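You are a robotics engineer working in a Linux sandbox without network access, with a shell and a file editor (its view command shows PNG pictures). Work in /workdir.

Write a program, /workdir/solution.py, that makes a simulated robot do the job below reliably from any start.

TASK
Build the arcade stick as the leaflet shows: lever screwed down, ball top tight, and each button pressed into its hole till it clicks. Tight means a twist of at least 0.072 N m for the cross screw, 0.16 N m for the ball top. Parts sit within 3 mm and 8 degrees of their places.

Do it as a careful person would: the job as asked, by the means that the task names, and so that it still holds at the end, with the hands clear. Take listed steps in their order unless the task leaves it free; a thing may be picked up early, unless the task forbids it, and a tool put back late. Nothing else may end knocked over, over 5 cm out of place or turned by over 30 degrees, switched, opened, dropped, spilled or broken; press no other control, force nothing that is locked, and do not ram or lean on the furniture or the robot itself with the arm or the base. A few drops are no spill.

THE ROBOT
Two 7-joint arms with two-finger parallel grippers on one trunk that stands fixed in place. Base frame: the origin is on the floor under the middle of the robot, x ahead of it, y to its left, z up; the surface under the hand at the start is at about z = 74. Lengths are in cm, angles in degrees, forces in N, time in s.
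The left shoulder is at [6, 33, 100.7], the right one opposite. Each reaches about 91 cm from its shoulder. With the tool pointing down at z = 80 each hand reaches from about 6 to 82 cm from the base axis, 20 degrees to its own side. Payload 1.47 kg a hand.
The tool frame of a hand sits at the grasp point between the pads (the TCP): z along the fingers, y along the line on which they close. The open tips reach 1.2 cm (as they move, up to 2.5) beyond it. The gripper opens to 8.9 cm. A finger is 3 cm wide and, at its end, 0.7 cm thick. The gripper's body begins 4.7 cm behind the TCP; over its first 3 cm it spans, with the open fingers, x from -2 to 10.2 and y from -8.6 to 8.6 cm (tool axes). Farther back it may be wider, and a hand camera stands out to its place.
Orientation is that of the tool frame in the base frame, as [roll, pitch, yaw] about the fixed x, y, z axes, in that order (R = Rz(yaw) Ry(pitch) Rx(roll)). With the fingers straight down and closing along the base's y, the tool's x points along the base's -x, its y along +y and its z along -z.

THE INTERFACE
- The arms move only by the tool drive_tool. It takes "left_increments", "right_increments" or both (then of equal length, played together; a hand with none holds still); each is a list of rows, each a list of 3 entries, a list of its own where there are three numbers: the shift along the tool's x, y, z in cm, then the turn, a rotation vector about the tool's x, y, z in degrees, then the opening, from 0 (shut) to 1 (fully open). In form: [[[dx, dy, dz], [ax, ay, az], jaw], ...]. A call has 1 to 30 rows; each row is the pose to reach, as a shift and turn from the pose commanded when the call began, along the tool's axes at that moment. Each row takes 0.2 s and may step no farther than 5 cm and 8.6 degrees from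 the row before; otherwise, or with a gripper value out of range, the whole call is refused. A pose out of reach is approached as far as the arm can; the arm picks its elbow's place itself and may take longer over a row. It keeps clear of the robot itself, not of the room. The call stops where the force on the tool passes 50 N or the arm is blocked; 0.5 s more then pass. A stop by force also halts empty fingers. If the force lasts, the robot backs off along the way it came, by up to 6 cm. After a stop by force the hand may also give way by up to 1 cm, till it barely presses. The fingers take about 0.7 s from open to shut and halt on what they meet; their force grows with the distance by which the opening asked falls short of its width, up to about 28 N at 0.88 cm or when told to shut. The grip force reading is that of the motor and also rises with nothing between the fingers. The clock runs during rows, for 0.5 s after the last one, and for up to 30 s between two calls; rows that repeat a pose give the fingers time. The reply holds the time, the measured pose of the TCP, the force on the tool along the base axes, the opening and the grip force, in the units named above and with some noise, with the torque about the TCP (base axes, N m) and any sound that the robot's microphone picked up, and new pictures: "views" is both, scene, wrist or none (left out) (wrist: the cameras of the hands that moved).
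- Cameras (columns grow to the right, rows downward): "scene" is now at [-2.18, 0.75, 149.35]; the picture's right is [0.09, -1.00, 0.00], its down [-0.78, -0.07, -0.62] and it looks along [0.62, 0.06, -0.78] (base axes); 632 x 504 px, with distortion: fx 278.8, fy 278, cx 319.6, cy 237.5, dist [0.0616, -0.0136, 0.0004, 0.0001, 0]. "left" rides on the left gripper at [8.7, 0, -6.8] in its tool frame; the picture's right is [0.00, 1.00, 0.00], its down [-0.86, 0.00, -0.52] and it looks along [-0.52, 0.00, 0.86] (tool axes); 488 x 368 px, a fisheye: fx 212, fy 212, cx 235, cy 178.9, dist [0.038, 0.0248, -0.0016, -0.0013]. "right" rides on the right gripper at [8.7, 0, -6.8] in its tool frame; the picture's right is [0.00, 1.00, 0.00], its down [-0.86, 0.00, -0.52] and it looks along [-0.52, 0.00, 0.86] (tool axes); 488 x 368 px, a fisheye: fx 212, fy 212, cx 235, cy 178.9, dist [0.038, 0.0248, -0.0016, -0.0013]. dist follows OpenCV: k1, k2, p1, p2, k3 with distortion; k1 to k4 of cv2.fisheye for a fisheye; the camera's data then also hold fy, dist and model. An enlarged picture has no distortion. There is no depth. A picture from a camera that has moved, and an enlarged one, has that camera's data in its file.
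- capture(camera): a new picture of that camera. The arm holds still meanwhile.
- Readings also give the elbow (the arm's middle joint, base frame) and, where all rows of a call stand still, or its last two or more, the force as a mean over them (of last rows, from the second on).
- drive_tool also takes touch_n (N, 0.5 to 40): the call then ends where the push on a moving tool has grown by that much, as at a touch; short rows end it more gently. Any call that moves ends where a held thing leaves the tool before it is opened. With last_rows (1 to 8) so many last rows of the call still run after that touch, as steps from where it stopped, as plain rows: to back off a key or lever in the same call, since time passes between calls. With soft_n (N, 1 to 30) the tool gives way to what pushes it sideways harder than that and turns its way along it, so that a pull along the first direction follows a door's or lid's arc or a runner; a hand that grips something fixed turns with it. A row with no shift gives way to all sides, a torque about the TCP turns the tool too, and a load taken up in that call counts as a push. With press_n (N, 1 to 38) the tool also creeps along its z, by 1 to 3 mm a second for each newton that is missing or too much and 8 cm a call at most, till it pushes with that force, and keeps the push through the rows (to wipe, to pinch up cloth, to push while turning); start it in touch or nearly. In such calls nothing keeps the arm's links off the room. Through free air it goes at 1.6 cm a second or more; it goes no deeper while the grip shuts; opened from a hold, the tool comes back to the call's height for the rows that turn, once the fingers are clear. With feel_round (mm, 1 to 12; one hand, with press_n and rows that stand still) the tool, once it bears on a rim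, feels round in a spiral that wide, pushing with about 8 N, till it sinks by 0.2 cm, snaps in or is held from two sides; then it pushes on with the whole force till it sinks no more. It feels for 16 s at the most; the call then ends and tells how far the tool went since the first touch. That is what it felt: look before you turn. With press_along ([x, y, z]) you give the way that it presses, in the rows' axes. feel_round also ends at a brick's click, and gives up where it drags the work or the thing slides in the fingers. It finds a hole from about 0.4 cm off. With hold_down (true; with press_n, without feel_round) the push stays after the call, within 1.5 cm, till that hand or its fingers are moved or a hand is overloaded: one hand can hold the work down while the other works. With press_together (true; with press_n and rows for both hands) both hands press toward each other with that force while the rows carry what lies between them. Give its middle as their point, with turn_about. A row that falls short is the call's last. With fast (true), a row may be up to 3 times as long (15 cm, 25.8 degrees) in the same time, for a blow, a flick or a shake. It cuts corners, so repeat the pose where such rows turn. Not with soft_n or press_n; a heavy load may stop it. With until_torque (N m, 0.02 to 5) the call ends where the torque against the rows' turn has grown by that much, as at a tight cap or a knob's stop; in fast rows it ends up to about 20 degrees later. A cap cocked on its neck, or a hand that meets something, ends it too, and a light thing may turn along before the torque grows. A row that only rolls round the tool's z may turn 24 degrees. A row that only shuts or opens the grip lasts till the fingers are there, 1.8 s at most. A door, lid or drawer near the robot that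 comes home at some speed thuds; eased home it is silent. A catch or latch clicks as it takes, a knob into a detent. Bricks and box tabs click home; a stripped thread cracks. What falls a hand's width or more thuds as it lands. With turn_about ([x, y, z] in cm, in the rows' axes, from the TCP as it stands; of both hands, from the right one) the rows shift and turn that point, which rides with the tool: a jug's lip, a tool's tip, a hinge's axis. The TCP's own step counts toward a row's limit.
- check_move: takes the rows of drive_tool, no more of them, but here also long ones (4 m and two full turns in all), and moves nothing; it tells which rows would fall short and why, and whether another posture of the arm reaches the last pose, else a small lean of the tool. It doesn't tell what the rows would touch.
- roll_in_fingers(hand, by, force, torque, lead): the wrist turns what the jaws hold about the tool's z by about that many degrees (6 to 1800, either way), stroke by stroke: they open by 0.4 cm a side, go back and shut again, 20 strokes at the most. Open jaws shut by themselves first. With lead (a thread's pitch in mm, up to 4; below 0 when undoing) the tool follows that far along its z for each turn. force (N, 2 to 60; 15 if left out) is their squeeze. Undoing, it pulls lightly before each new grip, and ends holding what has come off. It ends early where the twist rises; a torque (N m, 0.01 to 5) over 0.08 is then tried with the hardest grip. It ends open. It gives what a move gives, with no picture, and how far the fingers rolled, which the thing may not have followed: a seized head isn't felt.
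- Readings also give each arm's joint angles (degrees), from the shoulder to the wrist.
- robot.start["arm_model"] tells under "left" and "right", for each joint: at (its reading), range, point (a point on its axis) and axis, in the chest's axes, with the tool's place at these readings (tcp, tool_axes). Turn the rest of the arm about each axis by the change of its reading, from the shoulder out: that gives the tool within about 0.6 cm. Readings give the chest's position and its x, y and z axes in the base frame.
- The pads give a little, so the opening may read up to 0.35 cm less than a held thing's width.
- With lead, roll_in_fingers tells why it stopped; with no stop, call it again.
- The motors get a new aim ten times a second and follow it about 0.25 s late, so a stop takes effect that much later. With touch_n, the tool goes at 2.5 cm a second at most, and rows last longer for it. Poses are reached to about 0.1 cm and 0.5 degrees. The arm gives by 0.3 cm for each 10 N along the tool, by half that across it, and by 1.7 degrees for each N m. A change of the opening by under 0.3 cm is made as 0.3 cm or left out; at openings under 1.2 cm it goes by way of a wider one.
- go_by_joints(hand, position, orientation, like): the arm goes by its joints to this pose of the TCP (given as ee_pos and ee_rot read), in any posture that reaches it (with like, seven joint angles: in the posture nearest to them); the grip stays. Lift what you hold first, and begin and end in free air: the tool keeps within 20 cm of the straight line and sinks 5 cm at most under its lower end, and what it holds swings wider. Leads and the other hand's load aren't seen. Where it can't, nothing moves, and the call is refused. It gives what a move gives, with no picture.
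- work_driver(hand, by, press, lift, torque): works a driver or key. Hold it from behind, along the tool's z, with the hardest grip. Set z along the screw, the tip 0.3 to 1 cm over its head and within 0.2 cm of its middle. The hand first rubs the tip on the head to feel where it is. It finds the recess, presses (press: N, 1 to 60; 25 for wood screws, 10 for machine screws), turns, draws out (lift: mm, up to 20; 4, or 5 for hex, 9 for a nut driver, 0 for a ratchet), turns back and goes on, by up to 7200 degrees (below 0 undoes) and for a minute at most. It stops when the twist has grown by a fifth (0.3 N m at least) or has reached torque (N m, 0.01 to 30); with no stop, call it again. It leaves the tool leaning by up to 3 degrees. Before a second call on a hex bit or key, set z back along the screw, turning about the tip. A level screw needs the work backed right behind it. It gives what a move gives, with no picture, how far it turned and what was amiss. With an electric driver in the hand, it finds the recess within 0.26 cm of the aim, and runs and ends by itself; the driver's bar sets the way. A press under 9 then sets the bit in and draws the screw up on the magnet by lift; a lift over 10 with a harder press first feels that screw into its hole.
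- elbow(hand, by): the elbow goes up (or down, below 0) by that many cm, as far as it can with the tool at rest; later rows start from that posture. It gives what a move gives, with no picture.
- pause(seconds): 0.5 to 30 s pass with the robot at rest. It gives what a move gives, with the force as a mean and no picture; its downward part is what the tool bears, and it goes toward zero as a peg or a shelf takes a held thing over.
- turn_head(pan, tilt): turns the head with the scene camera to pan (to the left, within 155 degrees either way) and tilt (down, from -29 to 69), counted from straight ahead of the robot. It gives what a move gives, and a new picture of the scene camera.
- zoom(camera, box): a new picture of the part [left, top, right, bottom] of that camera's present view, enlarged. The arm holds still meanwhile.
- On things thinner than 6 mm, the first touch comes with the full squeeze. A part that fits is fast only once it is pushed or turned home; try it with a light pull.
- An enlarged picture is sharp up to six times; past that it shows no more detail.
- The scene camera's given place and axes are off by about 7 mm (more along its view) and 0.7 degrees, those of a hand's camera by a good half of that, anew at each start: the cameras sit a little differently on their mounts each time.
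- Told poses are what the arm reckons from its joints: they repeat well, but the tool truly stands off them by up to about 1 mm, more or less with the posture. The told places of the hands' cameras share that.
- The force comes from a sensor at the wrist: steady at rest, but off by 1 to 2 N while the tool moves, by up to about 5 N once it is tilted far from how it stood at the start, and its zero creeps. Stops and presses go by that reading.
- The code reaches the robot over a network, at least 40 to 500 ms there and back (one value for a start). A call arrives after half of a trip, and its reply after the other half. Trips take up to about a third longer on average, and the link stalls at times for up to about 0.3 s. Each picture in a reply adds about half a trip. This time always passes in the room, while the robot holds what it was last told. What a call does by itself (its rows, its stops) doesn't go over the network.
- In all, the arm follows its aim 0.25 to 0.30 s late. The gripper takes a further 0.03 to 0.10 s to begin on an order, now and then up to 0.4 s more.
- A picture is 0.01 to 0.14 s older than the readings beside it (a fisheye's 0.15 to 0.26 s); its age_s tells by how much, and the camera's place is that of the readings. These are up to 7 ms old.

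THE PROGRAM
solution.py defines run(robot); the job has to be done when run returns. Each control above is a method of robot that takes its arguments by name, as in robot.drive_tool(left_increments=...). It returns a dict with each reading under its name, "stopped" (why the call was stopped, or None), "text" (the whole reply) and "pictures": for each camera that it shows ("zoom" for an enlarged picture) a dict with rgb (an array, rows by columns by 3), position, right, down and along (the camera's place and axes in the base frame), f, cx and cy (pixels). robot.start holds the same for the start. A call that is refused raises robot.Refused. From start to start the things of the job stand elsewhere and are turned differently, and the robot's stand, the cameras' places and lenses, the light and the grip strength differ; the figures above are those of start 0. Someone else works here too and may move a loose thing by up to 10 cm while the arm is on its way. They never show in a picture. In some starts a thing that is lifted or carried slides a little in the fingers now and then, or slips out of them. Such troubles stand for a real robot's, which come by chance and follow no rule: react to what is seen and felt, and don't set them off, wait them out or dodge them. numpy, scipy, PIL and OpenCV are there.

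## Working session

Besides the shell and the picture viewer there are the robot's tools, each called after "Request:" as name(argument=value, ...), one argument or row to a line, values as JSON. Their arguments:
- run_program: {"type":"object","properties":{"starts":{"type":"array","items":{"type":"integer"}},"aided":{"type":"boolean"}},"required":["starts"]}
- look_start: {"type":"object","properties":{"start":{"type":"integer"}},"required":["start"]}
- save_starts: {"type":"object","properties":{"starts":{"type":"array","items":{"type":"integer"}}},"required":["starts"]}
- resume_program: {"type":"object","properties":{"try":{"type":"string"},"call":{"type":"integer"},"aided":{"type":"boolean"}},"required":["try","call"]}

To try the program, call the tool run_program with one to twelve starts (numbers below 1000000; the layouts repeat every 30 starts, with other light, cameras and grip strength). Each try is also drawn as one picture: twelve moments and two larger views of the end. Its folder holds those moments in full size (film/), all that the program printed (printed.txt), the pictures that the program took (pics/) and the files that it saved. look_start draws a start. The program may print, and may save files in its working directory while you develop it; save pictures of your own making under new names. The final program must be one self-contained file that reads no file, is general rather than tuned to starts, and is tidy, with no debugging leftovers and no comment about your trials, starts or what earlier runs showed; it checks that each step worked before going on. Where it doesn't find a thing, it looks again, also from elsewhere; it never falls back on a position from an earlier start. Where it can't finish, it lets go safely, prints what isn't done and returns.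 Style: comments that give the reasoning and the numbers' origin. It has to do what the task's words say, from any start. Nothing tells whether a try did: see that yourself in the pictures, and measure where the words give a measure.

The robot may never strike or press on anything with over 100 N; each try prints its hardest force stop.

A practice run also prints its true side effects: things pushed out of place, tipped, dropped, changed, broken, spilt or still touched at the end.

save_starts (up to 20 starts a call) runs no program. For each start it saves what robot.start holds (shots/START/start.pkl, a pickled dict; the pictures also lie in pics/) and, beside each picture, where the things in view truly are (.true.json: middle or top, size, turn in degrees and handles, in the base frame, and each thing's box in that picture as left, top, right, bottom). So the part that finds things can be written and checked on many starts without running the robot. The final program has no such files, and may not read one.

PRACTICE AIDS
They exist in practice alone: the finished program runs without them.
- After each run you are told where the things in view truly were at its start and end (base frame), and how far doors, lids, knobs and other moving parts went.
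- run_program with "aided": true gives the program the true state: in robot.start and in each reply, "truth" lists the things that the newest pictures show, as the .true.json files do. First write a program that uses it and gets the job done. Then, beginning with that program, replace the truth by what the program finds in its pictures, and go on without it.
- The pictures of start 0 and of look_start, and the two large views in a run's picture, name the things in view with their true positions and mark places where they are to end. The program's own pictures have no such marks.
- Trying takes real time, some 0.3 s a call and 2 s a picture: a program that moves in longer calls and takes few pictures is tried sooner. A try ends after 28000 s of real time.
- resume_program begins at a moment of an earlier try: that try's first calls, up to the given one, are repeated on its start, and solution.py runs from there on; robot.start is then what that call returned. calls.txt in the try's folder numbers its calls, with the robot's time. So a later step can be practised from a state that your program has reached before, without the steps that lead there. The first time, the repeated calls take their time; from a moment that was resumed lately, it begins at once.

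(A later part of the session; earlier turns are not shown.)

```bash
cd /workdir/dev && cat p4_find.py
```

```text
# ---------------------------------------------------------------- finding things on the table

class Kind:
    """How one kind of thing looks from above, and what room it takes.

    As it is first found, its frame lies at height `z`. `flat` is its clearest outline, which lies
    in one level plane; `probe` are points in that plane that have its `colour`. It looks the same
    again when turned by `period` degrees (0 for a round thing). Upright it fills `prisms` (x, y, top,
    length, width, radius); carried or tipped over it lies within `spheres` (x, y, z, radius). A loose
    part can lie in each of `rests`, given as {tilt: height of its frame}; the first is how it is needed.
    It tilts about its y, but for the rests that are `endways`.
    """

    def __init__(self, solid, z, flat, probe, colour, period, prisms, spheres=NOTHING, rests=(), endways=()):
        self.solid, self.z, self.flat, self.probe = solid, z, flat, probe[:, 0]
        self.colour, self.period, self.prisms, self.spheres = np.array(colour), period, prisms, np.array(spheres)
        self.size, self.rests = np.linalg.norm(flat[:, 0, :2], axis=1).max(), dict(rests)
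        self.needed, self.endways, self.middle = next(iter(rests), 0), endways, flat[0, 0, 2] * UP
        self.centre = self.spheres[:, :3].mean(0) if len(spheres) else self.middle

    def nearest_rest(self, axes):
        return min(self.rests, key=lambda tilt: abs(tilt - tilt_of(axes)), default=0)

    def resting(self, floor, yaw, tilt):
        """Its pose when it lies on the point `floor`."""
        axes = tipped(yaw, tilt) @ turn(90 * (tilt in self.endways) * UP)
        return floor + self.rests[tilt] * UP - axes @ self.centre * [1, 1, 0], axes

    def blocks(self, origin, axes):
        if axes[2, 2] < 0.9:
            centres = origin + self.spheres[:, :3] @ axes.T
            return [Block(centre, centre[2] + radius, radius=radius) for centre, radius in zip(centres, self.spheres[:, 3])]
        return [Block(origin + axes @ [x, y, 0], origin[2] + top, length, width, bearing(axes[:, 0]), radius)
                for x, y, top, length, width, radius in self.prisms]


def ring(z, radius, count=24):
    return circle(z * UP, radius, count=count)


def button_kind(name, colour):
    hole = BUTTON_HOLES[name][1]
    flat = np.vstack([ring(3.0, hole + 0.145), ring(3.0, hole - 0.25)])
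    return Kind(button_solid(hole), TABLE, flat, ring(3.0, 0.6, 8), colour, 0,
                [(0, 0, BUTTON_HEIGHT, 0, 0, hole + FLANGE_BEYOND)], [(0, 0, z, hole + 0.2) for z in (1.0, 2.2)],
                {0: 0, 85: hole - 0.05, 180: BUTTON_HEIGHT})


def wooden_kind(length, width, top, colour, extras):
    flat = rectangle(top * UP, length, width, np.eye(3), 16)
    probe = rectangle(top * UP, length - 1.5, width - 1.2, np.eye(3), 4)
    return Kind(Solid(lines=flat), TABLE, flat, probe, colour, 180, [(0, 0, top, length, width, 0)] + extras)


# Colours are logarithms of ratios to the table's: brightness, red over green, blue over green.
BUTTON_COLOURS = dict(white=(0.45, 0.02, -0.02), grey=(-0.1, 0, 0), red=(-0.45, 1.05, 0.02),
                      yellow=(0, 0.16, -1.1), green=(-0.3, -0.6, -0.5), blue=(-0.25, -0.4, 0.5),
                      orange=(-0.15, 0.55, -0.72), pink=(0.24, 0.42, 0.17))
BLOCK_HEIGHT, RACK_HEIGHT, RACK_PEGS = 7.0, 1.6, (-6, -1.4)
SCREWS = ('first screw', 'second screw')
KINDS = {
    'case': Kind(case_solid(), CASE_TOP, case_solid().lines[::2], circle(SQUARE_HOLE, 4.5, count=8), (0.38, 0.04, -0.2),
                 360, [(0, 0, 0, CASE_LENGTH, CASE_WIDTH, 0)]),
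    'driver': Kind(driver_solid(DRIVER_TOP, DRIVER_CROSS, DRIVER_SIDES, DRIVER_CHIN), DRIVER_TIP,
                   np.vstack([DRIVER_TOP, DRIVER_CROSS]), ring(21.8, 1.3, 8), (-0.42, -0.63, -0.43), 90,
                   [(0, 0, DRIVER_LENGTH, DRIVER_SIDE, DRIVER_SIDE, 0), (0, 0, 11, 1.2, 6.8, 0)],
                   [(0, 0, z, 0.6) for z in (0.5, 2, 3.5, 5, 6.5)] + [(0, 0, 8.5, 1.6), (0, 0, 11.5, 3.5), (0, 0, 15, 3)]),
    'block': wooden_kind(10.5, 7, BLOCK_HEIGHT, (-0.16, 0.18, -0.35), []),
    'rack': wooden_kind(16, 5, RACK_HEIGHT, (-0.05, 0.15, -0.22), [(x, 0, 3.3, 0, 0, 0.5) for x in RACK_PEGS]),
    'washer': Kind(WASHER, WASHER_TOP, ring(0, WASHER_RADIUS), ring(0, 1.2, 8), (-0.75, 0, 0), 0,
                   [(0, 0, 0, 0, 0, WASHER_RADIUS)], [(*point, 0.6) for point in ring(-0.1, 1.35, 8)[:, 0]], {0: 0.2}),
    'lever': Kind(LEVER, TABLE, np.vstack([PLATE_OUTLINE, ring(PLATE_TOP, 0.9, 16)]), ring(PLATE_TOP, 0.7, 8),
                  (-0.65, 0, 0), 180, [(0, 0, PLATE_TOP, PLATE_WIDTH, PLATE_LENGTH, 0), (0, 0, LEVER_HEIGHT, 0, 0, 0.5)],
                  [(0, 0, 1.7, 2.5), (0, 0, 6.4, 1.1)] + [(x, y, 3.1, 1.4) for x in (-1.2, 1.2) for y in (-3.4, 3.4)],
                  {0: 0, 80: 1.65, 115: 3.37, 47: 1.17, 135: 5.41}, endways=(47, 135)),
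    **{name: button_kind(name, colour) for name, colour in BUTTON_COLOURS.items()},
    'ball': Kind(Ball, TABLE + 1.66, ring(0, BALL_RADIUS + 0.05), ring(0, 1.1, 8), (-0.62, 1.2, 0.04), 0,
                 [(0, 0, BALL_RADIUS, 0, 0, BALL_RADIUS)], [(0, 0, 0, BALL_RADIUS)], dict.fromkeys(range(0, 181, 5), 1.66)),
    **{name: Kind(SCREW, TABLE + 0.45, ring(-0.48, 1.0), ring(0, 0.1), (0, 0, 0), 360,
                  [(0, 0, 0.45, 0, 0, HEAD_RADIUS)], [(0, 0, 0.1, 0.55), (0, 0, -0.9, 0.55)],
                  {80: 0.45, 180: 0.42, 0: SCREW_LENGTH})
       for name in SCREWS}}


def tints(view):
    """Each pixel's colour against the table's, which fills most of any wide view."""
    logs = np.log(view.rgb + 10)
    red, green, blue = np.moveaxis(logs - np.median(logs[::8, ::8], (0, 1)), 2, 0)
    return np.dstack([(red + green + blue) / 3, red - green, blue - green]).astype(np.float32)


def likeness(tint, colour):
    """How well tints match a colour, from 0 to 1. Gloss takes up to two fifths off a colour's strength."""
    spread = np.r_[0.18, 0.1, 0.1] + 0.25 * np.abs([min(colour[0], 0), colour[1], colour[2]])
    return np.exp(-0.5 * (((tint - colour) / spread) ** 2).sum(-1)).astype(np.float32)


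def uncovered(view, blocks, margin):
    """A picture that is 1 where none of these blocks, grown by `margin`, is in the way, else 0."""
    free = np.ones(view.rgb.shape[:2], np.float32)
    for block in blocks:
        out = circle(np.zeros(3), 1.0, count=16)[:, 0, :2]
        rim = block.centre[:2] + (np.sign(out) * block.half + out * (block.radius + margin)) @ block.axes.T
        corners = np.vstack([np.c_[rim, np.full(len(rim), TABLE)], np.c_[rim + block.lean, np.full(len(rim), block.top + margin)]])
        if ((corners - view.eye) @ view.axes[:, 2]).min() > 1:
            cv2.fillConvexPoly(free, cv2.convexHull(view.project(corners).astype(np.int32)), 0)
    return free


# The part of the table that the arms can work on.
WORK_LOW, WORK_HIGH = np.array([24.0, -68.0]), np.array([98.0, 68.0])


def level_grid(view, z, grain, low, high):
    """Points of a level plane, between `low` and `high`, as far as the view may show them."""
    rows, columns = view.rgb.shape[:2]
    corners = view.on_plane([(0, 0), (columns, 0), (0, rows), (columns, rows)], z)[:, :2]
    low, high = np.maximum(low, corners.min(0)), np.minimum(high, corners.max(0))
    x, y = np.meshgrid(*(np.arange(a, b, grain) for a, b in zip(low, high)), indexing='ij')
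    return np.dstack([x, y, np.full_like(x, z)])


def sweep(view, kind, others, low, high):
    """Slides and turns a kind's flat outline over a view. Returns the three best poses, as (origin, axes)."""
    grain = 0.15 if kind.size < 3 else 0.3
    points = level_grid(view, kind.z + kind.flat[0, 0, 2], grain, low - kind.size, high + kind.size)
    if min(points.shape[:2]) < 8:
        return []
    pixels = view.project(points)
    free = view.colours(pixels, uncovered(view, others, 0)) * view.shows(pixels)
    border = math.ceil(kind.size / grain) + 1
    edges = np.pad(edge_maps(view.colours(pixels), 1.0) * free, ((0, 0), (border, border), (border, border)))
    alike = np.pad(likeness(view.colours(pixels, tints(view)), kind.colour) * free, border)
    rows, columns = free.shape

    def mean_at(images, offsets):
        starts = np.round(offsets[:, :2] / grain).astype(int) + border
        return sum(image[r:r + rows, c:c + columns] for image, (r, c) in zip(images, starts)) / len(starts)

    yaws = np.arange(0, max(kind.period, 1), 2 * math.degrees(grain / kind.size))
    best, best_yaw = np.zeros(free.shape), np.zeros(free.shape)
    for yaw in yaws:
        axes = turn(yaw * UP)
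        flat = kind.flat @ axes.T
        ways = np.round(np.arctan2(-flat[:, 1, 1], flat[:, 1, 0]) * EDGE_WAYS / np.pi).astype(int) % EDGE_WAYS
        score = mean_at([edges[way] for way in ways], flat[:, 0]) * np.sqrt(mean_at([alike] * len(kind.probe), kind.probe @ axes.T))
        best_yaw[score > best] = yaw
        best = np.maximum(best, score)
    best *= ((points[..., :2] >= low) & (points[..., :2] <= high)).all(-1)
    poses = []
    while len(poses) < 3 and best.max() > 0.08:
        peak = np.unravel_index(best.argmax(), best.shape)
        poses.append((at_height(points[peak], kind.z), turn(best_yaw[peak] * UP)))
        best[np.linalg.norm(points - points[peak], axis=2) < 2.5] = 0
    return poses


def sightings(views, kind, others, low=WORK_LOW, high=WORK_HIGH):
    """Where the views may show a thing of this kind: (score, origin, axes), best first."""
    found = []
    for view in views:
        tint = tints(view)
        for origin, axes in sweep(view, kind, others, low, high):
            turns = (-4, -2, -1, 0, 1, 2, 4) if kind.period else (0,)
            score, origin, axes = search(view, kind.solid, [(origin, turn(a * UP) @ axes) for a in turns], 0.6, 0.1)
            origin, axes, share = settle([view], kind.solid, origin, axes, 0.2 * LEVEL, [UP] if kind.period else [], (0.15,))
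            colours = view.colours(view.project(origin + kind.probe @ axes.T)[None], tint)
            found.append((score * share * math.sqrt(likeness(colours, kind.colour).mean()), origin, axes))
    return sorted(found, key=lambda item: -item[0])


# The leaflet is an A3 sheet that leans back by 27 degrees. Its frame lies in the middle of its lower edge.
LEAFLET_AXES = turn([63, 0, 0])
LEAFLET = Solid(lines=rectangle(14.85 * LEAFLET_AXES[:, 1], 42, 29.7, LEAFLET_AXES, 24), rising=-1)


class LeafletBlock(Block):
    """The room that the leaflet takes: its front leans back, and its stand reaches 20 behind the lower edge."""

    def __init__(self, origin, axes, margin):
        self.slope = LEAFLET_AXES[1:, 1]
        super().__init__(origin + 10 * axes[:, 1], TABLE + 29.7 * self.slope[1], 42, 20, bearing(axes[:, 0]), margin)
        self.lean = 29.7 * self.slope[0] * axes[:2, 1]

    def distance(self, points):
        along, behind = np.moveaxis((points[..., :2] - self.centre[:2]) @ self.axes, -1, 0)
        ahead = (points[..., 2] - TABLE) * self.slope[0] - (behind + self.half[1]) * self.slope[1]
        return np.maximum(super().distance(points),
                          np.hypot(np.maximum(ahead, 0), np.maximum(np.abs(along) - self.half[0], 0)) - self.radius)


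def find_leaflet(overview, views):
    """The leaflet's pose: roughly from the head camera, which sees all of it, then from the hands' views."""
    poses = [(np.array([x, y, TABLE]), turn(yaw * UP))
             for x in range(72, 100, 8) for y in range(-40, 41, 8) for yaw in range(-120, -59, 3)]
    _, origin, axes = search(overview, LEAFLET, poses, 4, 0.4)
    origin, axes, _ = settle([overview], LEAFLET, origin, axes, LEVEL, [2 * UP], (0.8, 0.4))
    poses = [(origin, turn(a * UP) @ axes) for a in (-1, 0, 1)]
    _, place, turned = max((search(view, LEAFLET, poses, 3, 0.15) for view in views), key=lambda item: item[0])
    # The hands see its lower edge only, which tells how far off it stands but not how far to the side.
    return settle(views, LEAFLET, origin + (place - origin) @ axes[:, 1] * axes[:, 1], turned,
                  2 * LEVEL, [2 * UP], (2.5, 1.0, 0.5))[:2]


def specks(views, kind, blocks, floor, near):
    """Places where a thing of this kind, however it lies, may stand out from a bare level surface.

    The clearest come first, and among them those close to any of the places `near`.
    """
    found, size = [], 1.0 if kind.solid is SCREW else 2.5
    for view in views:
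        points = level_grid(view, floor + 0.35 * size, 0.1 * size, WORK_LOW, WORK_HIGH)
        if min(points.shape[:2]) < 30:
            continue
        pixels = view.project(points)
        tint = view.colours(pixels, tints(view))
        free = view.colours(pixels, uncovered(view, blocks, 0.45)) * view.shows(pixels, 6)
        # A median over three times the size keeps shadows and edges, and wipes the thing out.
        plain = (cv2.medianBlur(np.clip(128 + 100 * tint, 0, 255).astype(np.uint8), 31).astype(np.float32) - 128) / 100
        odd = np.abs(tint - plain)[..., 0] if kind.solid is SCREW else np.linalg.norm(tint - plain, axis=2)
        alike = 1 if kind.solid is SCREW else likeness(tint, kind.colour)      # a screw only mirrors other things
        strength = cv2.GaussianBlur(odd * alike * free, (0, 0), 3.5)
        bare = (odd * alike < 0.1) & ((np.abs(tint) < [0.5, 0.08, 0.08]).all(2) | (floor > TABLE))
        round_about = np.round(circle(np.zeros(3), 16, count=16)[:, 0, :2]).astype(int)
        for peak in np.argwhere((strength == ndimage.maximum_filter(strength, 15)) & (strength > 0.03)):
            rows, columns = np.clip(peak + round_about, 0, np.array(free.shape) - 1).T
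            line = strength[rows, columns].reshape(2, -1).min(0).max()     # an edge goes on to both sides
            merit, place = (strength[tuple(peak)] - line) * bare[rows, columns].mean() ** (2 / size), points[tuple(peak)]
            if merit > 0.06 / size and not behind_hand(view, place + ring(0, size, 8)[:, 0]).any():
                found.append((merit / (10 + min((level_gap(place, other) for other in near), default=0)), place))
    return [place for _, place in sorted(found, key=lambda item: -item[0])]


# Points of the case's top in its own frame, a millimetre apart, and which of them lie clear of the buttons' holes.
TOP_GRID = np.dstack([*np.mgrid[-14.2:14.25:0.1, -8.7:8.75:0.1], np.zeros((285, 175))])
TOP_CLOSED = np.all([np.linalg.norm(TOP_GRID - hole, axis=2) > radius + 0.15 for hole, radius in BUTTON_HOLES.values()], 0)


def top_pictures(views, solid, origin, axes, blocks):
    """The case's top from each view that shows it, laid on TOP_GRID, with a picture that is 1 where it can be seen."""
    pictures = []
    for view in views:
        place, turned, share = settle([view], solid, origin, axes, 0.15 * np.eye(3), [0.5 * UP], (0.5, 0.3, 0.15))
        pixels = view.project(place + TOP_GRID @ turned.T)
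        seen = TOP_CLOSED & view.shows(pixels) & (view.colours(pixels, uncovered(view, blocks, 0.2)) == 1)
        if share > 0.5 and seen.mean() > 0.1:
            pictures.append((cv2.GaussianBlur(view.colours(pixels) / np.median(view.rgb), (0, 0), 1), seen.astype(np.float32)))
    return pictures


def top_changes(before, after):
    """Places in the case's frame where its top has changed, the clearest first. On the print, a screw shows in no other way."""
    least = np.full(TOP_CLOSED.shape, np.inf)
    for (old, seen_then), (new, seen_now) in itertools.product(before, after):
        seen = (seen_then * seen_now)[..., None]

        def mean(picture, blur=8):
            return cv2.GaussianBlur(picture * seen, (0, 0), blur) / (cv2.GaussianBlur(seen, (0, 0), blur)[..., None] + 1e-6)

        # Gloss and shade change the level and the contrast smoothly, so those are matched within 8 mm of each point.
        level_then, level_now = mean(old), mean(new)
        gain = (mean(old * new) - level_then * level_now + 0.01) / (mean(old * old) - level_then ** 2 + 0.01)
        change = mean(np.abs(new - level_now - gain * (old - level_then)), 3).mean(2)
        least = np.where(seen[..., 0] > 0, np.minimum(least, change), least)       # a true change shows in every pair
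    least[least == np.inf] = 0
    peaks = (least == ndimage.maximum_filter(least, 25)) & (least > 0.05)       # a screw gives about 0.15
    return TOP_GRID[peaks][np.argsort(-least[peaks])]


def screw_matches(view, poses):
    """For each pose of a screw, how well its silhouette matches a close view, and its origin where that is best.

    A screw mirrors the table, so its edges are faint; but it is full of fine detail, and the table has none.
    """
    place = poses[0][0]
    scale, light = view.scale(place), np.log(view.rgb.mean(2) + 25)
    fine, coarse = (cv2.GaussianBlur(light, (0, 0), size * scale) for size in (0.02, 0.06))
    detail = cv2.GaussianBlur(np.abs(fine - coarse), (0, 0), 0.05 * scale)
    shrink = 25 / scale         # 25 pixels to the cm are enough
    busy = cv2.resize(detail / (detail + 0.012), None, fx=shrink, fy=shrink, interpolation=cv2.INTER_AREA)
    rims = [np.vstack([ring(z, radius + 0.08, 16)[:, 0] for z in (bottom - 0.08, top + 0.08)])
            for bottom, top, radius in SCREW.cylinders]
    for origin, axes in poses:
        middle = origin + axes @ KINDS[SCREWS[0]].centre
        pattern = np.zeros((71, 71), np.float32)
        for rim in rims:
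            pixels = 35 + shrink * (view.project(origin + rim @ axes.T) - view.project(middle))
            cv2.fillConvexPoly(pattern, cv2.convexHull(np.round(pixels).astype(np.int32)), 1)
        scores = cv2.matchTemplate(cv2.copyMakeBorder(busy, *[15] * 4, cv2.BORDER_REPLICATE),
                                   cv2.GaussianBlur(pattern, (0, 0), 1), cv2.TM_CCOEFF_NORMED)
        _, score, _, corner = cv2.minMaxLoc(scores)
        yield score, origin + view.on_plane((np.add(corner, 35 - 15) + 0.5) / shrink - 0.5, middle[2]) - middle, axes


def driver_by_cross(view, origin, axes, across):
    """The origin of a held driver that may have slid: where the arms of its cross are lighter than the gaps."""
    star = np.array([(0.55 if angle % 90 else 0.4) * heading(angle) + DRIVER_LENGTH * UP for angle in range(0, 360, 45)])
    places = origin + np.array([aside * across + up * UP for aside in (-0.08, 0, 0.08) for up in np.arange(-2.5, 1.5, 0.03)])
    red = view.colours(view.project(places[:, None] + star @ axes.T))[..., 0]
    return places[(red[:, ::2].min(1) - red[:, 1::2].max(1)).argmax()]


def ball_axes(looks):
    """How the ball lies, from views of it with its middle in each. If no hole shows, that must be underneath."""
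    axes = np.array([tipped(yaw, tilt) for tilt in range(30, 180, 3)
                     for yaw in np.arange(0, 360, 3 / math.sin(math.radians(tilt)))])
    inside, around = (np.einsum('nab,kb->nka', axes, ring(-BALL_FLAT, radius, 8)[:, 0]) for radius in (0.17, 0.55))
    darkness, weights = [], []
    for view, middle in looks:
        dark, light = (np.log(view.colours(view.project(middle + points))[..., 0] + 10) for points in (inside, around))
        darkness.append(np.percentile(light, 25, axis=1) - dark.mean(1))
        # A view counts by how squarely it would face the hole.
        weights.append(np.clip((unit(middle + inside[:, 0] - view.eye) * axes[:, :, 2]).sum(1) - 0.2, 0, 0.5))
    score = (np.array(darkness) * weights).sum(0) / (np.sum(weights, 0) + 0.05)
    return axes[score.argmax()] if score.max() > 0.22 else np.eye(3)      # the hole gives 0.4 or more, gloss under 0.1
```

```bash
cd /workdir/dev && cat p2_view.py && cat lib.py r.sh && cat /tmp/extra_screw.py
```

```text
# ---------------------------------------------------------------- pictures

class View:
    """An enlarged picture (these have no distortion), with its camera's true place.

    `error` is how the camera sits on its mount: a turn and a shift along the camera's told axes.
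    """

    def __init__(self, picture, error):
        self.rgb = picture['rgb'].astype(np.float32)
        self.told_eye = np.array(picture['position'], float)
        told = np.array([picture['right'], picture['down'], picture['along']], float).T
        self.told_axes = Rotation.from_matrix(told).as_matrix()
        self.f, self.centre = picture['f'], np.array([picture['cx'], picture['cy']])
        self.floor = 0.0        # what lies under this height is inside something, and can't be seen
        self.correct(error)

    def correct(self, error):
        self.axes = self.told_axes @ turn(error[:3])
        self.eye = self.told_eye + self.told_axes @ error[3:]

    def project(self, points):
        local = (points - self.eye) @ self.axes
        return self.centre + self.f * local[..., :2] / np.maximum(local[..., 2:], 1e-3)

    def rays(self, pixels):
        flat = (np.asarray(pixels, float) - self.centre) / self.f
        return unit(np.concatenate([flat, np.ones_like(flat[..., :1])], -1) @ self.axes.T)

    def on_plane(self, pixels, z):
        rays = self.rays(pixels)
        return self.eye + rays * (z - self.eye[2]) / np.minimum(rays[..., 2:], -1e-3)

    def scale(self, point):
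        """Pixels per cm at a point."""
        return self.f / ((point - self.eye) @ self.axes[:, 2])

    def shows(self, pixels, border=2):
        size = np.array(self.rgb.shape[1::-1])
        return ((pixels >= border) & (pixels <= size - 1 - border)).all(-1)

    def colours(self, pixels, image=None):
        """The picture's values at these pixels (an array of any shape), interpolated."""
        image = self.rgb if image is None else image
        grid = pixels.astype(np.float32).reshape(-1, *pixels.shape[-2:])
        values = cv2.remap(image, grid[..., 0], grid[..., 1], cv2.INTER_LINEAR, borderMode=cv2.BORDER_REPLICATE)
        return values.reshape(*pixels.shape[:-1], *image.shape[2:])


class Camera:
    """Takes enlarged pictures of places in the room."""

    def __init__(self, robot, name, hand=None):
        self.robot, self.name, self.hand = robot, name, hand
        self.error = np.zeros(6)
        self.lens = robot.start['pictures'][name]
        self.place = self.lens['position'], np.array([self.lens[k] for k in ('right', 'down', 'along')]).T
        if hand:
            self.mount = hand.to_tool(self.place[0]), hand.axes.T @ self.place[1]

    def eyes(self, positions, axes):
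        """Where a hand's camera is at these poses of the tool."""
        return positions + axes @ self.mount[0]

    def pixels(self, points):
        """Where points lie in the whole, distorted picture."""
        eye, axes = (self.hand.to_base(self.mount[0]), self.hand.axes @ self.mount[1]) if self.hand else self.place
        x, y, z = ((points - eye - axes @ self.error[3:]) @ axes @ turn(self.error[:3])).T
        k, off_axis = self.lens['dist'], np.hypot(x, y) + 1e-9
        if self.lens['model'] == 'fisheye':
            angle = np.arctan2(off_axis, z)
            radius = angle * (1 + sum(k[i] * angle ** (2 * i + 2) for i in range(4)))
        else:
            radius = off_axis / z
            radius = radius * (1 + k[0] * radius ** 2 + k[1] * radius ** 4)
        return np.c_[self.lens['cx'] + self.lens['f'] * radius * x / off_axis,
                     self.lens['cy'] + self.lens['fy'] * radius * y / off_axis]

    def look(self, point, radius):
        """A picture that takes in `radius` round a point."""
        if self.hand:
            # Hand pictures are up to 0.26 s old, so the arm has to have been still for that long.
            self.hand.read(self.robot.pause(seconds=0.5))
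        middle, *rim = self.pixels(np.vstack([point, point + radius * np.eye(3)]))
        size = np.array(self.lens['rgb'].shape[1::-1])
        half = np.clip(np.linalg.norm(rim - middle, axis=1).max(), 28, 130 if self.hand else 200)    # 28: enlarged six times
        middle = np.clip(middle, half, size - half)
        reply = self.robot.zoom(camera=self.name, box=np.r_[middle - half, middle + half].tolist())
        view = View(reply['pictures']['zoom'], self.error)
        view.tool = self.hand and (self.hand.position, self.hand.axes, self.hand.width)
        view.load = self.hand.held.spheres() if self.hand and self.hand.held else NOTHING
        return view


# ---------------------------------------------------------------- fitting outlines to pictures

def circle(centre, radius, axes=np.eye(3), count=36):
    """Points of a circle about the z of `axes`, each with its tangent: an array (count, 2, 3)."""
    angles = (np.arange(count) + 0.5) * 2 * np.pi / count
    out = np.c_[np.cos(angles), np.sin(angles)] @ axes[:, :2].T
    return np.stack([centre + radius * out, np.cross(axes[:, 2], out)], 1)


def segment(start, end, count):
    """Points of a straight edge with their tangents, keeping off the corners."""
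    share = np.linspace(0.1, 0.9, count)[:, None]
    return np.stack([start + share * (end - start), np.tile(unit(end - start), (count, 1))], 1)


def rectangle(centre, length, width, axes, count):
    corners = centre + (np.array([(1, -1), (1, 1), (-1, 1), (-1, -1), (1, -1)]) * [length / 2, width / 2]) @ axes[:, :2].T
    return np.vstack([segment(a, b, count) for a, b in zip(corners[:-1], corners[1:])])


def edge_normals(view, outline):
    """Pixels of an outline, and the normals that point out of it (seen from above, if it is level)."""
    pixels = view.project(outline[:, 0])
    along = unit(view.project(outline[:, 0] + 0.01 * outline[:, 1]) - pixels)
    return pixels, np.c_[-along[:, 1], along[:, 0]]


def find_edges(view, outline, reach, rising=0):
    """For each point of an outline, the picture's best edge within `reach` pixels across it.

    `rising` is 1 where the picture must get lighter along the normal, -1 darker, 0 if either may be.
    Returns the edges' pixels, the normals, and the edges' strengths (grey levels per pixel).
    """
    pixels, normals = edge_normals(view, outline)
    reach = int(math.ceil(reach))
    across = np.arange(-reach - 4, reach + 5)
    spots = pixels[:, None] + across[:, None] * normals[:, None]
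    along = normals[:, None, ::-1] * [1.5, -1.5]
    profile = np.mean([view.colours(spots + k * along) for k in (-1, 0, 1)], 0)
    slope = ndimage.gaussian_filter1d(profile, 1.2, axis=1, order=1, mode='nearest')
    rising = np.broadcast_to(rising, len(outline))[:, None]
    strength = np.where(rising == 0, np.sqrt((slope ** 2).mean(2)), rising * slope.mean(2))
    peak = (strength >= np.roll(strength, 1, 1)) & (strength > np.roll(strength, -1, 1)) & (np.abs(across) <= reach)
    # The root keeps a strong edge nearby from outbidding a fair one in the right place.
    merit = np.where(peak, np.sqrt(np.maximum(strength, 0)) * np.exp(-(across / (reach + 1.0)) ** 2), 0)
    best, rows = np.clip(merit.argmax(1), 1, len(across) - 2), np.arange(len(outline))
    before, at, after = (strength[rows, best + k] for k in (-1, 0, 1))
    offset = across[best] + np.clip((after - before) / (4 * at - 2 * before - 2 * after + 1e-6), -1, 1)
    found = pixels + offset[:, None] * normals
    return found, normals, np.where((merit.max(1) > 0) & view.shows(found, 4), at, 0)


EDGE_FLOOR = 1.2    # grey levels per pixel; the grain of the pictures stays under this


def fit(views, shape, guess, spread, reaches):
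    """Moves a shape's parameters till its outline lies on the edges in the views.

    shape(parameters, view) gives the outline; with details=True also which of its points can be seen
    and how the picture changes across them. `spread` is how far each parameter may lie from the
    guess, `reaches` how far (in cm) edges are sought in each round. Returns the parameters and the
    share of the visible outline that lies within a pixel and a half of an edge.
    """
    guess, spread = np.array(guess, float), np.array(spread, float)
    now = guess.copy()
    for reach in (*reaches, None):
        targets, visible = [], 0
        for view in views:
            outline, seen, rising = shape(now, view, details=True)
            seen = seen & view.shows(view.project(outline[:, 0]), 5)
            pixels = 2 if reach is None else max(2.5, reach * view.scale(outline[:, 0].mean(0)))
            found, normals, strength = find_edges(view, outline, pixels, rising)
            keep = seen & (strength > EDGE_FLOOR)
            visible += seen.sum()
            targets.append((view, keep, found[keep], normals[keep], np.minimum(1, strength[keep] / 4),
                            np.full(keep.sum(), max(0.7, pixels / 4))))

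        def misses(parameters):
            return np.concatenate([((view.project(shape(parameters, view)[keep, 0]) - found) * normals).sum(1)
                                   for view, keep, found, normals, _, _ in targets])

        if reach is None:
            return now, float((np.abs(misses(now)) < 1.5).sum() / max(visible, 1))
        trust, usual = (np.concatenate([target[k] for target in targets]) for k in (4, 5))
        miss = misses(now)
        slopes = np.array([(misses(now + step) - miss) / 1e-3 for step in np.diag(spread * 1e-3)]).T
        change = np.zeros(len(now))
        for _ in range(6):
            # Neighbouring points share their errors, so four of them count as one.
            weight = trust / usual ** 2 / (1 + ((miss + slopes @ change) / usual) ** 2) / 4
            change = -np.linalg.solve((slopes.T * weight) @ slopes + np.eye(len(now)),
                                      (slopes.T * weight) @ miss + (now - guess) / spread)
        now = now + change * spread


def meets_box(starts, rays, low, high):
    """Which rays, from their starts on, pass through an axis-aligned box."""
    ends = (np.array([low, high], float)[:, None] - starts) / np.where(np.abs(rays) < 1e-9, 1e-9, rays)
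    return np.maximum(ends.min(0).max(1), 0) < ends.max(0).min(1)


def meets_cylinder(starts, rays, bottom, top, radius):
    """Which rays, from their starts on, pass through a cylinder about z."""
    ends = (np.array([[bottom], [top]]) - starts[:, 2]) / np.where(np.abs(rays[:, 2]) < 1e-9, 1e-9, rays[:, 2])
    speed = (rays[:, :2] ** 2).sum(1) + 1e-12
    nearest = -(starts[:, :2] * rays[:, :2]).sum(1) / speed
    inside = nearest ** 2 - ((starts[:, :2] ** 2).sum(1) - radius ** 2) / speed
    half = np.sqrt(np.maximum(inside, 0))
    return (inside > 0) & (np.maximum(np.maximum(ends.min(0), nearest - half), 0) < np.minimum(ends.max(0), nearest + half))


def behind_hand(view, points):
    """Which points the camera's own fingers and gripper hide, or what they hold."""
    if not view.tool:
        return np.zeros(len(points), bool)
    position, axes, width = view.tool
    starts, rays = (points - position) @ axes, (view.eye - points) @ axes
    pad, tip = width / 2, tip_reach(width)
    hidden = meets_box(starts, rays, (-2.3, -5.3, -20), (2.3, 5.3, -4.5))
    for side in ([1, 1, 1], [1, -1, 1]):
        for low, high in (((-1.6, pad - 0.03, tip - 4.6), (1.6, pad + 0.8, tip + 0.1)),           # pad
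                          ((-0.9, pad, tip - 5.5), (0.9, pad + 1.35, tip - 0.75)),                # rib
                          ((-1.8, pad - 0.25, tip - 10), (1.8, pad + 4.5, tip - 4.4))):           # knuckles
            hidden |= meets_box(starts * side, rays * side, low, high)
    for *centre, radius in view.load:
        hidden |= np.linalg.norm(np.cross(centre - starts, unit(rays)), axis=1) < 0.85 * radius
    return hidden


class Solid:
    """A part made of cylinders about its z (bottom, top, radius) and boxes (low, high corner).

    Its outline consists of the cylinders' sides, any `lines`, sharp `rims` (height, radius) and `rounds`:
    rims (height, radius) that are rounded off by a third number, which is below 0 for a lower edge.
    """

    def __init__(self, cylinders=(), rims=(), boxes=(), lines=np.zeros((0, 2, 3)), rising=0, rounds=()):
        self.cylinders, self.boxes, self.rising, self.rounds = cylinders, boxes, rising, rounds
        self.lines = np.vstack([lines] + [circle(z * UP, r, count=int(np.clip(30 * r, 20, 40))) for z, r in rims])

    def outline(self, origin, axes, view, details=False):
        eye = (view.eye - origin) @ axes
        lines, blunt = [self.lines], [np.zeros(len(self.lines), bool)]
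        for z, radius, corner in self.rounds:
            # A round edge shows only where the line of sight grazes it.
            rim = circle((z - corner) * UP, radius - abs(corner), count=40)
            out, sight = np.cross(rim[:, 1], UP), eye - rim[:, 0]
            slope = np.arctan(-(out * sight).sum(1) / sight[:, 2])[:, None]
            rim[:, 0] += abs(corner) * (np.cos(slope) * out + np.sin(slope) * UP)
            lines.append(rim)
            blunt.append(slope[:, 0] * np.sign(corner) < -0.1)
        for bottom, top, radius in self.cylinders:
            aside = math.degrees(math.acos(min(1, radius / (math.hypot(eye[0], eye[1]) + 1e-9))))
            for side in (-aside, aside):
                foot = radius * heading(bearing(eye) + side)
                lines.append(segment(foot + bottom * UP, foot + top * UP, int(np.clip(5 * (top - bottom) / radius, 2, 12))))
                blunt.append(np.zeros(len(lines[-1]), bool))
        local = np.vstack(lines)
        outline = local @ axes.T
        outline[:, 0] += origin
        if not details:
            return outline
        starts, slack = local[:, 0], 0.015      # so that no face hides its own edges
        hidden = np.concatenate(blunt) | behind_hand(view, outline[:, 0]) | (outline[:, 0, 2] < view.floor)
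        for bottom, top, radius in self.cylinders:
            hidden |= meets_cylinder(starts, eye - starts, bottom + slack, top - slack, radius - slack)
        for low, high in self.boxes:
            hidden |= meets_box(starts, eye - starts, np.add(low, slack), np.subtract(high, slack))
        return outline, ~hidden, self.rising


EDGE_WAYS = 12


def edge_maps(rgb, blur):
    """For each of twelve directions, how clearly the picture has an edge across it (0 to 1)."""
    # Logarithms make an edge count as much in the shade as in the light.
    smooth = cv2.GaussianBlur(np.log(rgb + 25), (0, 0), blur)
    dx, dy = (cv2.Sobel(smooth, cv2.CV_32F, *order, ksize=3) * (blur + 1) / 8 for order in ((1, 0), (0, 1)))
    xx, xy, yy = (dx * dx).mean(2), (dx * dy).mean(2), (dy * dy).mean(2)
    slopes = [np.sqrt(np.maximum(c * c * xx + 2 * c * s * xy + s * s * yy, 0))
              for c, s, _ in (heading(180 * k / EDGE_WAYS).tolist() for k in range(EDGE_WAYS))]
    # The slope along the edge counts against it, so that mere clutter scores low.
    return np.array([np.maximum(slope - 1.5 * along, 0) / (slope + 0.03)
                     for slope, along in zip(slopes, np.roll(slopes, EDGE_WAYS // 2, 0))])


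def trials(view, solid, poses, span, grain, directions=LEVEL):
    """Tries a solid in each pose (origin, axes), shifted by up to `span` along two directions.

    Yields (score, origin, axes) for each pose's best shift. `grain` is the shifts' step in cm.
    """
    scale = view.scale(poses[0][0])
    maps = np.pad(edge_maps(view.rgb, max(1.0, 0.8 * grain * scale)), ((0, 0), (1, 1), (1, 1)))
    steps = np.arange(-round(span / grain), round(span / grain) + 1) * grain
    shifts = np.stack(np.meshgrid(steps, steps), -1).reshape(-1, 2)
    for origin, axes in poses:
        outline, seen, _ = solid.outline(origin, axes, view, details=True)
        if seen.sum() < 12:
            yield 0.0, origin, axes
            continue
        pixels, normals = edge_normals(view, outline[seen])
        way = np.round(np.arctan2(normals[:, 1], normals[:, 0]) * EDGE_WAYS / np.pi).astype(int) % EDGE_WAYS
        moves = np.array([(view.project(outline[seen, 0] + 0.1 * d) - pixels) / 0.1 for d in directions])
        spots = (pixels + np.tensordot(shifts, moves, 1) + 1.5).astype(np.int32)
        scores = maps[way, spots[..., 1].clip(0, maps.shape[1] - 1), spots[..., 0].clip(0, maps.shape[2] - 1)].mean(1)
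        yield float(scores.max()), origin + shifts[scores.argmax()] @ directions, axes


def search(*arguments):
    """The best of the trials."""
    return max(trials(*arguments), key=lambda item: item[0])


def settle(views, solid, origin, axes, shifts, turns, reaches, pivot=np.zeros(3)):
    """Fits a solid's pose. It may move by about each of `shifts`, and turn round its point `pivot` by each of `turns`.

    Returns the origin, the axes and the share of the outline that was found.
    """
    shifts, turns = np.reshape(shifts, (-1, 3)), np.reshape(turns, (-1, 3))

    def pose(amounts):
        turned = turn(amounts[len(shifts):] @ turns) @ axes
        return origin + amounts[:len(shifts)] @ shifts + (axes - turned) @ pivot, turned

    count = len(shifts) + len(turns)
    amounts, share = fit(views, lambda amounts, view, details=False: solid.outline(*pose(amounts), view, details),
                         np.zeros(count), np.ones(count), reaches)
    return (*pose(amounts), share)
import pickle, sys, glob, os
_src=''.join(open('/workdir/dev/'+f).read() for f in sorted(os.listdir('/workdir/dev')) if f[0]=='p' and f[1].isdigit() and f.endswith('.py'))
exec(compile(_src,'parts','exec'))
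from mont import mont
np.set_printoptions(precision=3,suppress=True,linewidth=170)
def draw(view,outline,seen=None,im=None,col=(0,255,0)):
    im=np.ascontiguousarray(view.rgb.astype(np.uint8)[:,:,::-1]) if im is None else im
    u=view.project(outline[:,0] if outline.ndim==3 else outline)
    for k,p in enumerate(u):
        if np.abs(p).max()<5000 and (seen is None or seen[k]): cv2.circle(im,tuple(np.round(p*16).astype(int)),12,col,-1,cv2.LINE_AA,4)
    return im
def loadview(f):
    d,*rest=pickle.load(open(f,'rb')); return (mkview(d),*rest)
def mkview(d):
    v=View.__new__(View); v.floor=0; v.__dict__.update(d); v.rgb=v.rgb.astype(np.float32); v.load=d.get('load',NOTHING); return v
def bgr(v): return np.ascontiguousarray(np.clip(v.rgb,0,255).astype(np.uint8)[:,:,::-1])
def grid(ims,cols,h,out):
    ims=[cv2.resize(i,(round(i.shape[1]*h/i.shape[0]),h),interpolation=cv2.INTER_AREA) for i in ims]
    w=max(i.shape[1] for i in ims); rows=-(-len(ims)//cols); o=np.zeros((rows*h,cols*w,3),np.uint8)
    for k,i in enumerate(ims): o[k//cols*h:k//cols*h+h,k%cols*w:k%cols*w+i.shape[1]]=i
    cv2.imwrite(out,o)
#!/bin/bash
# run a snippet from stdin with lib loaded
cd /workdir/dev; (echo "from lib import *"; cat) > _snip.py; python3 _snip.py

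_ssu = stand_screw_up
def stand_screw_up(bench, hand):
    rng = DEV.setdefault('rng', np.random.default_rng(int(abs(bench.pose('case')[0][0] * 1e5)) % 100000))
    k = DEV['drops'] = DEV.get('drops', 0) + 1
    if k in (1, 2, 5):
        o, A = bench.pose('case')
        for _ in range(20):
            spot = np.array([rng.uniform(-13, -4), -6.4, 0]) if k == 1 else np.array([rng.uniform(-13.5, -2), rng.uniform(-8, 8), 0])
            P = o + A @ spot + UP * (rng.uniform(1.2, 2) if k == 1 else rng.uniform(2, 8))
            tool = tool_axes(bearing(P - hand.arm.shoulder) + rng.uniform(-60, 60))
            if hand.rate((P - tool @ hand.held.origin)[None], tool[None], 2)[0] > .5 and hand.travel(P - tool @ hand.held.origin, tool): break
        hand.set_opening(2); hand.shift(3 * UP); name = hand.held.name
        hand.part_with(); bench.partings[0] = (name, P + rng.normal(size=3) * 2.5)
        hand.set_opening(0); hand.camera.look(P, 10)
        log('DROP', spot.round(1), P.round(1), [(np.round((np.array(s['centre']) - o) @ A, 1).tolist(), s.get('tilt')) for s in TRUTH['screws']])
        raise Failed('test drop')
    _ssu(bench, hand)
    if k == 4: raise Failed('test put down')
STOP_AT = 5; MOST_SETBACKS = 8
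```

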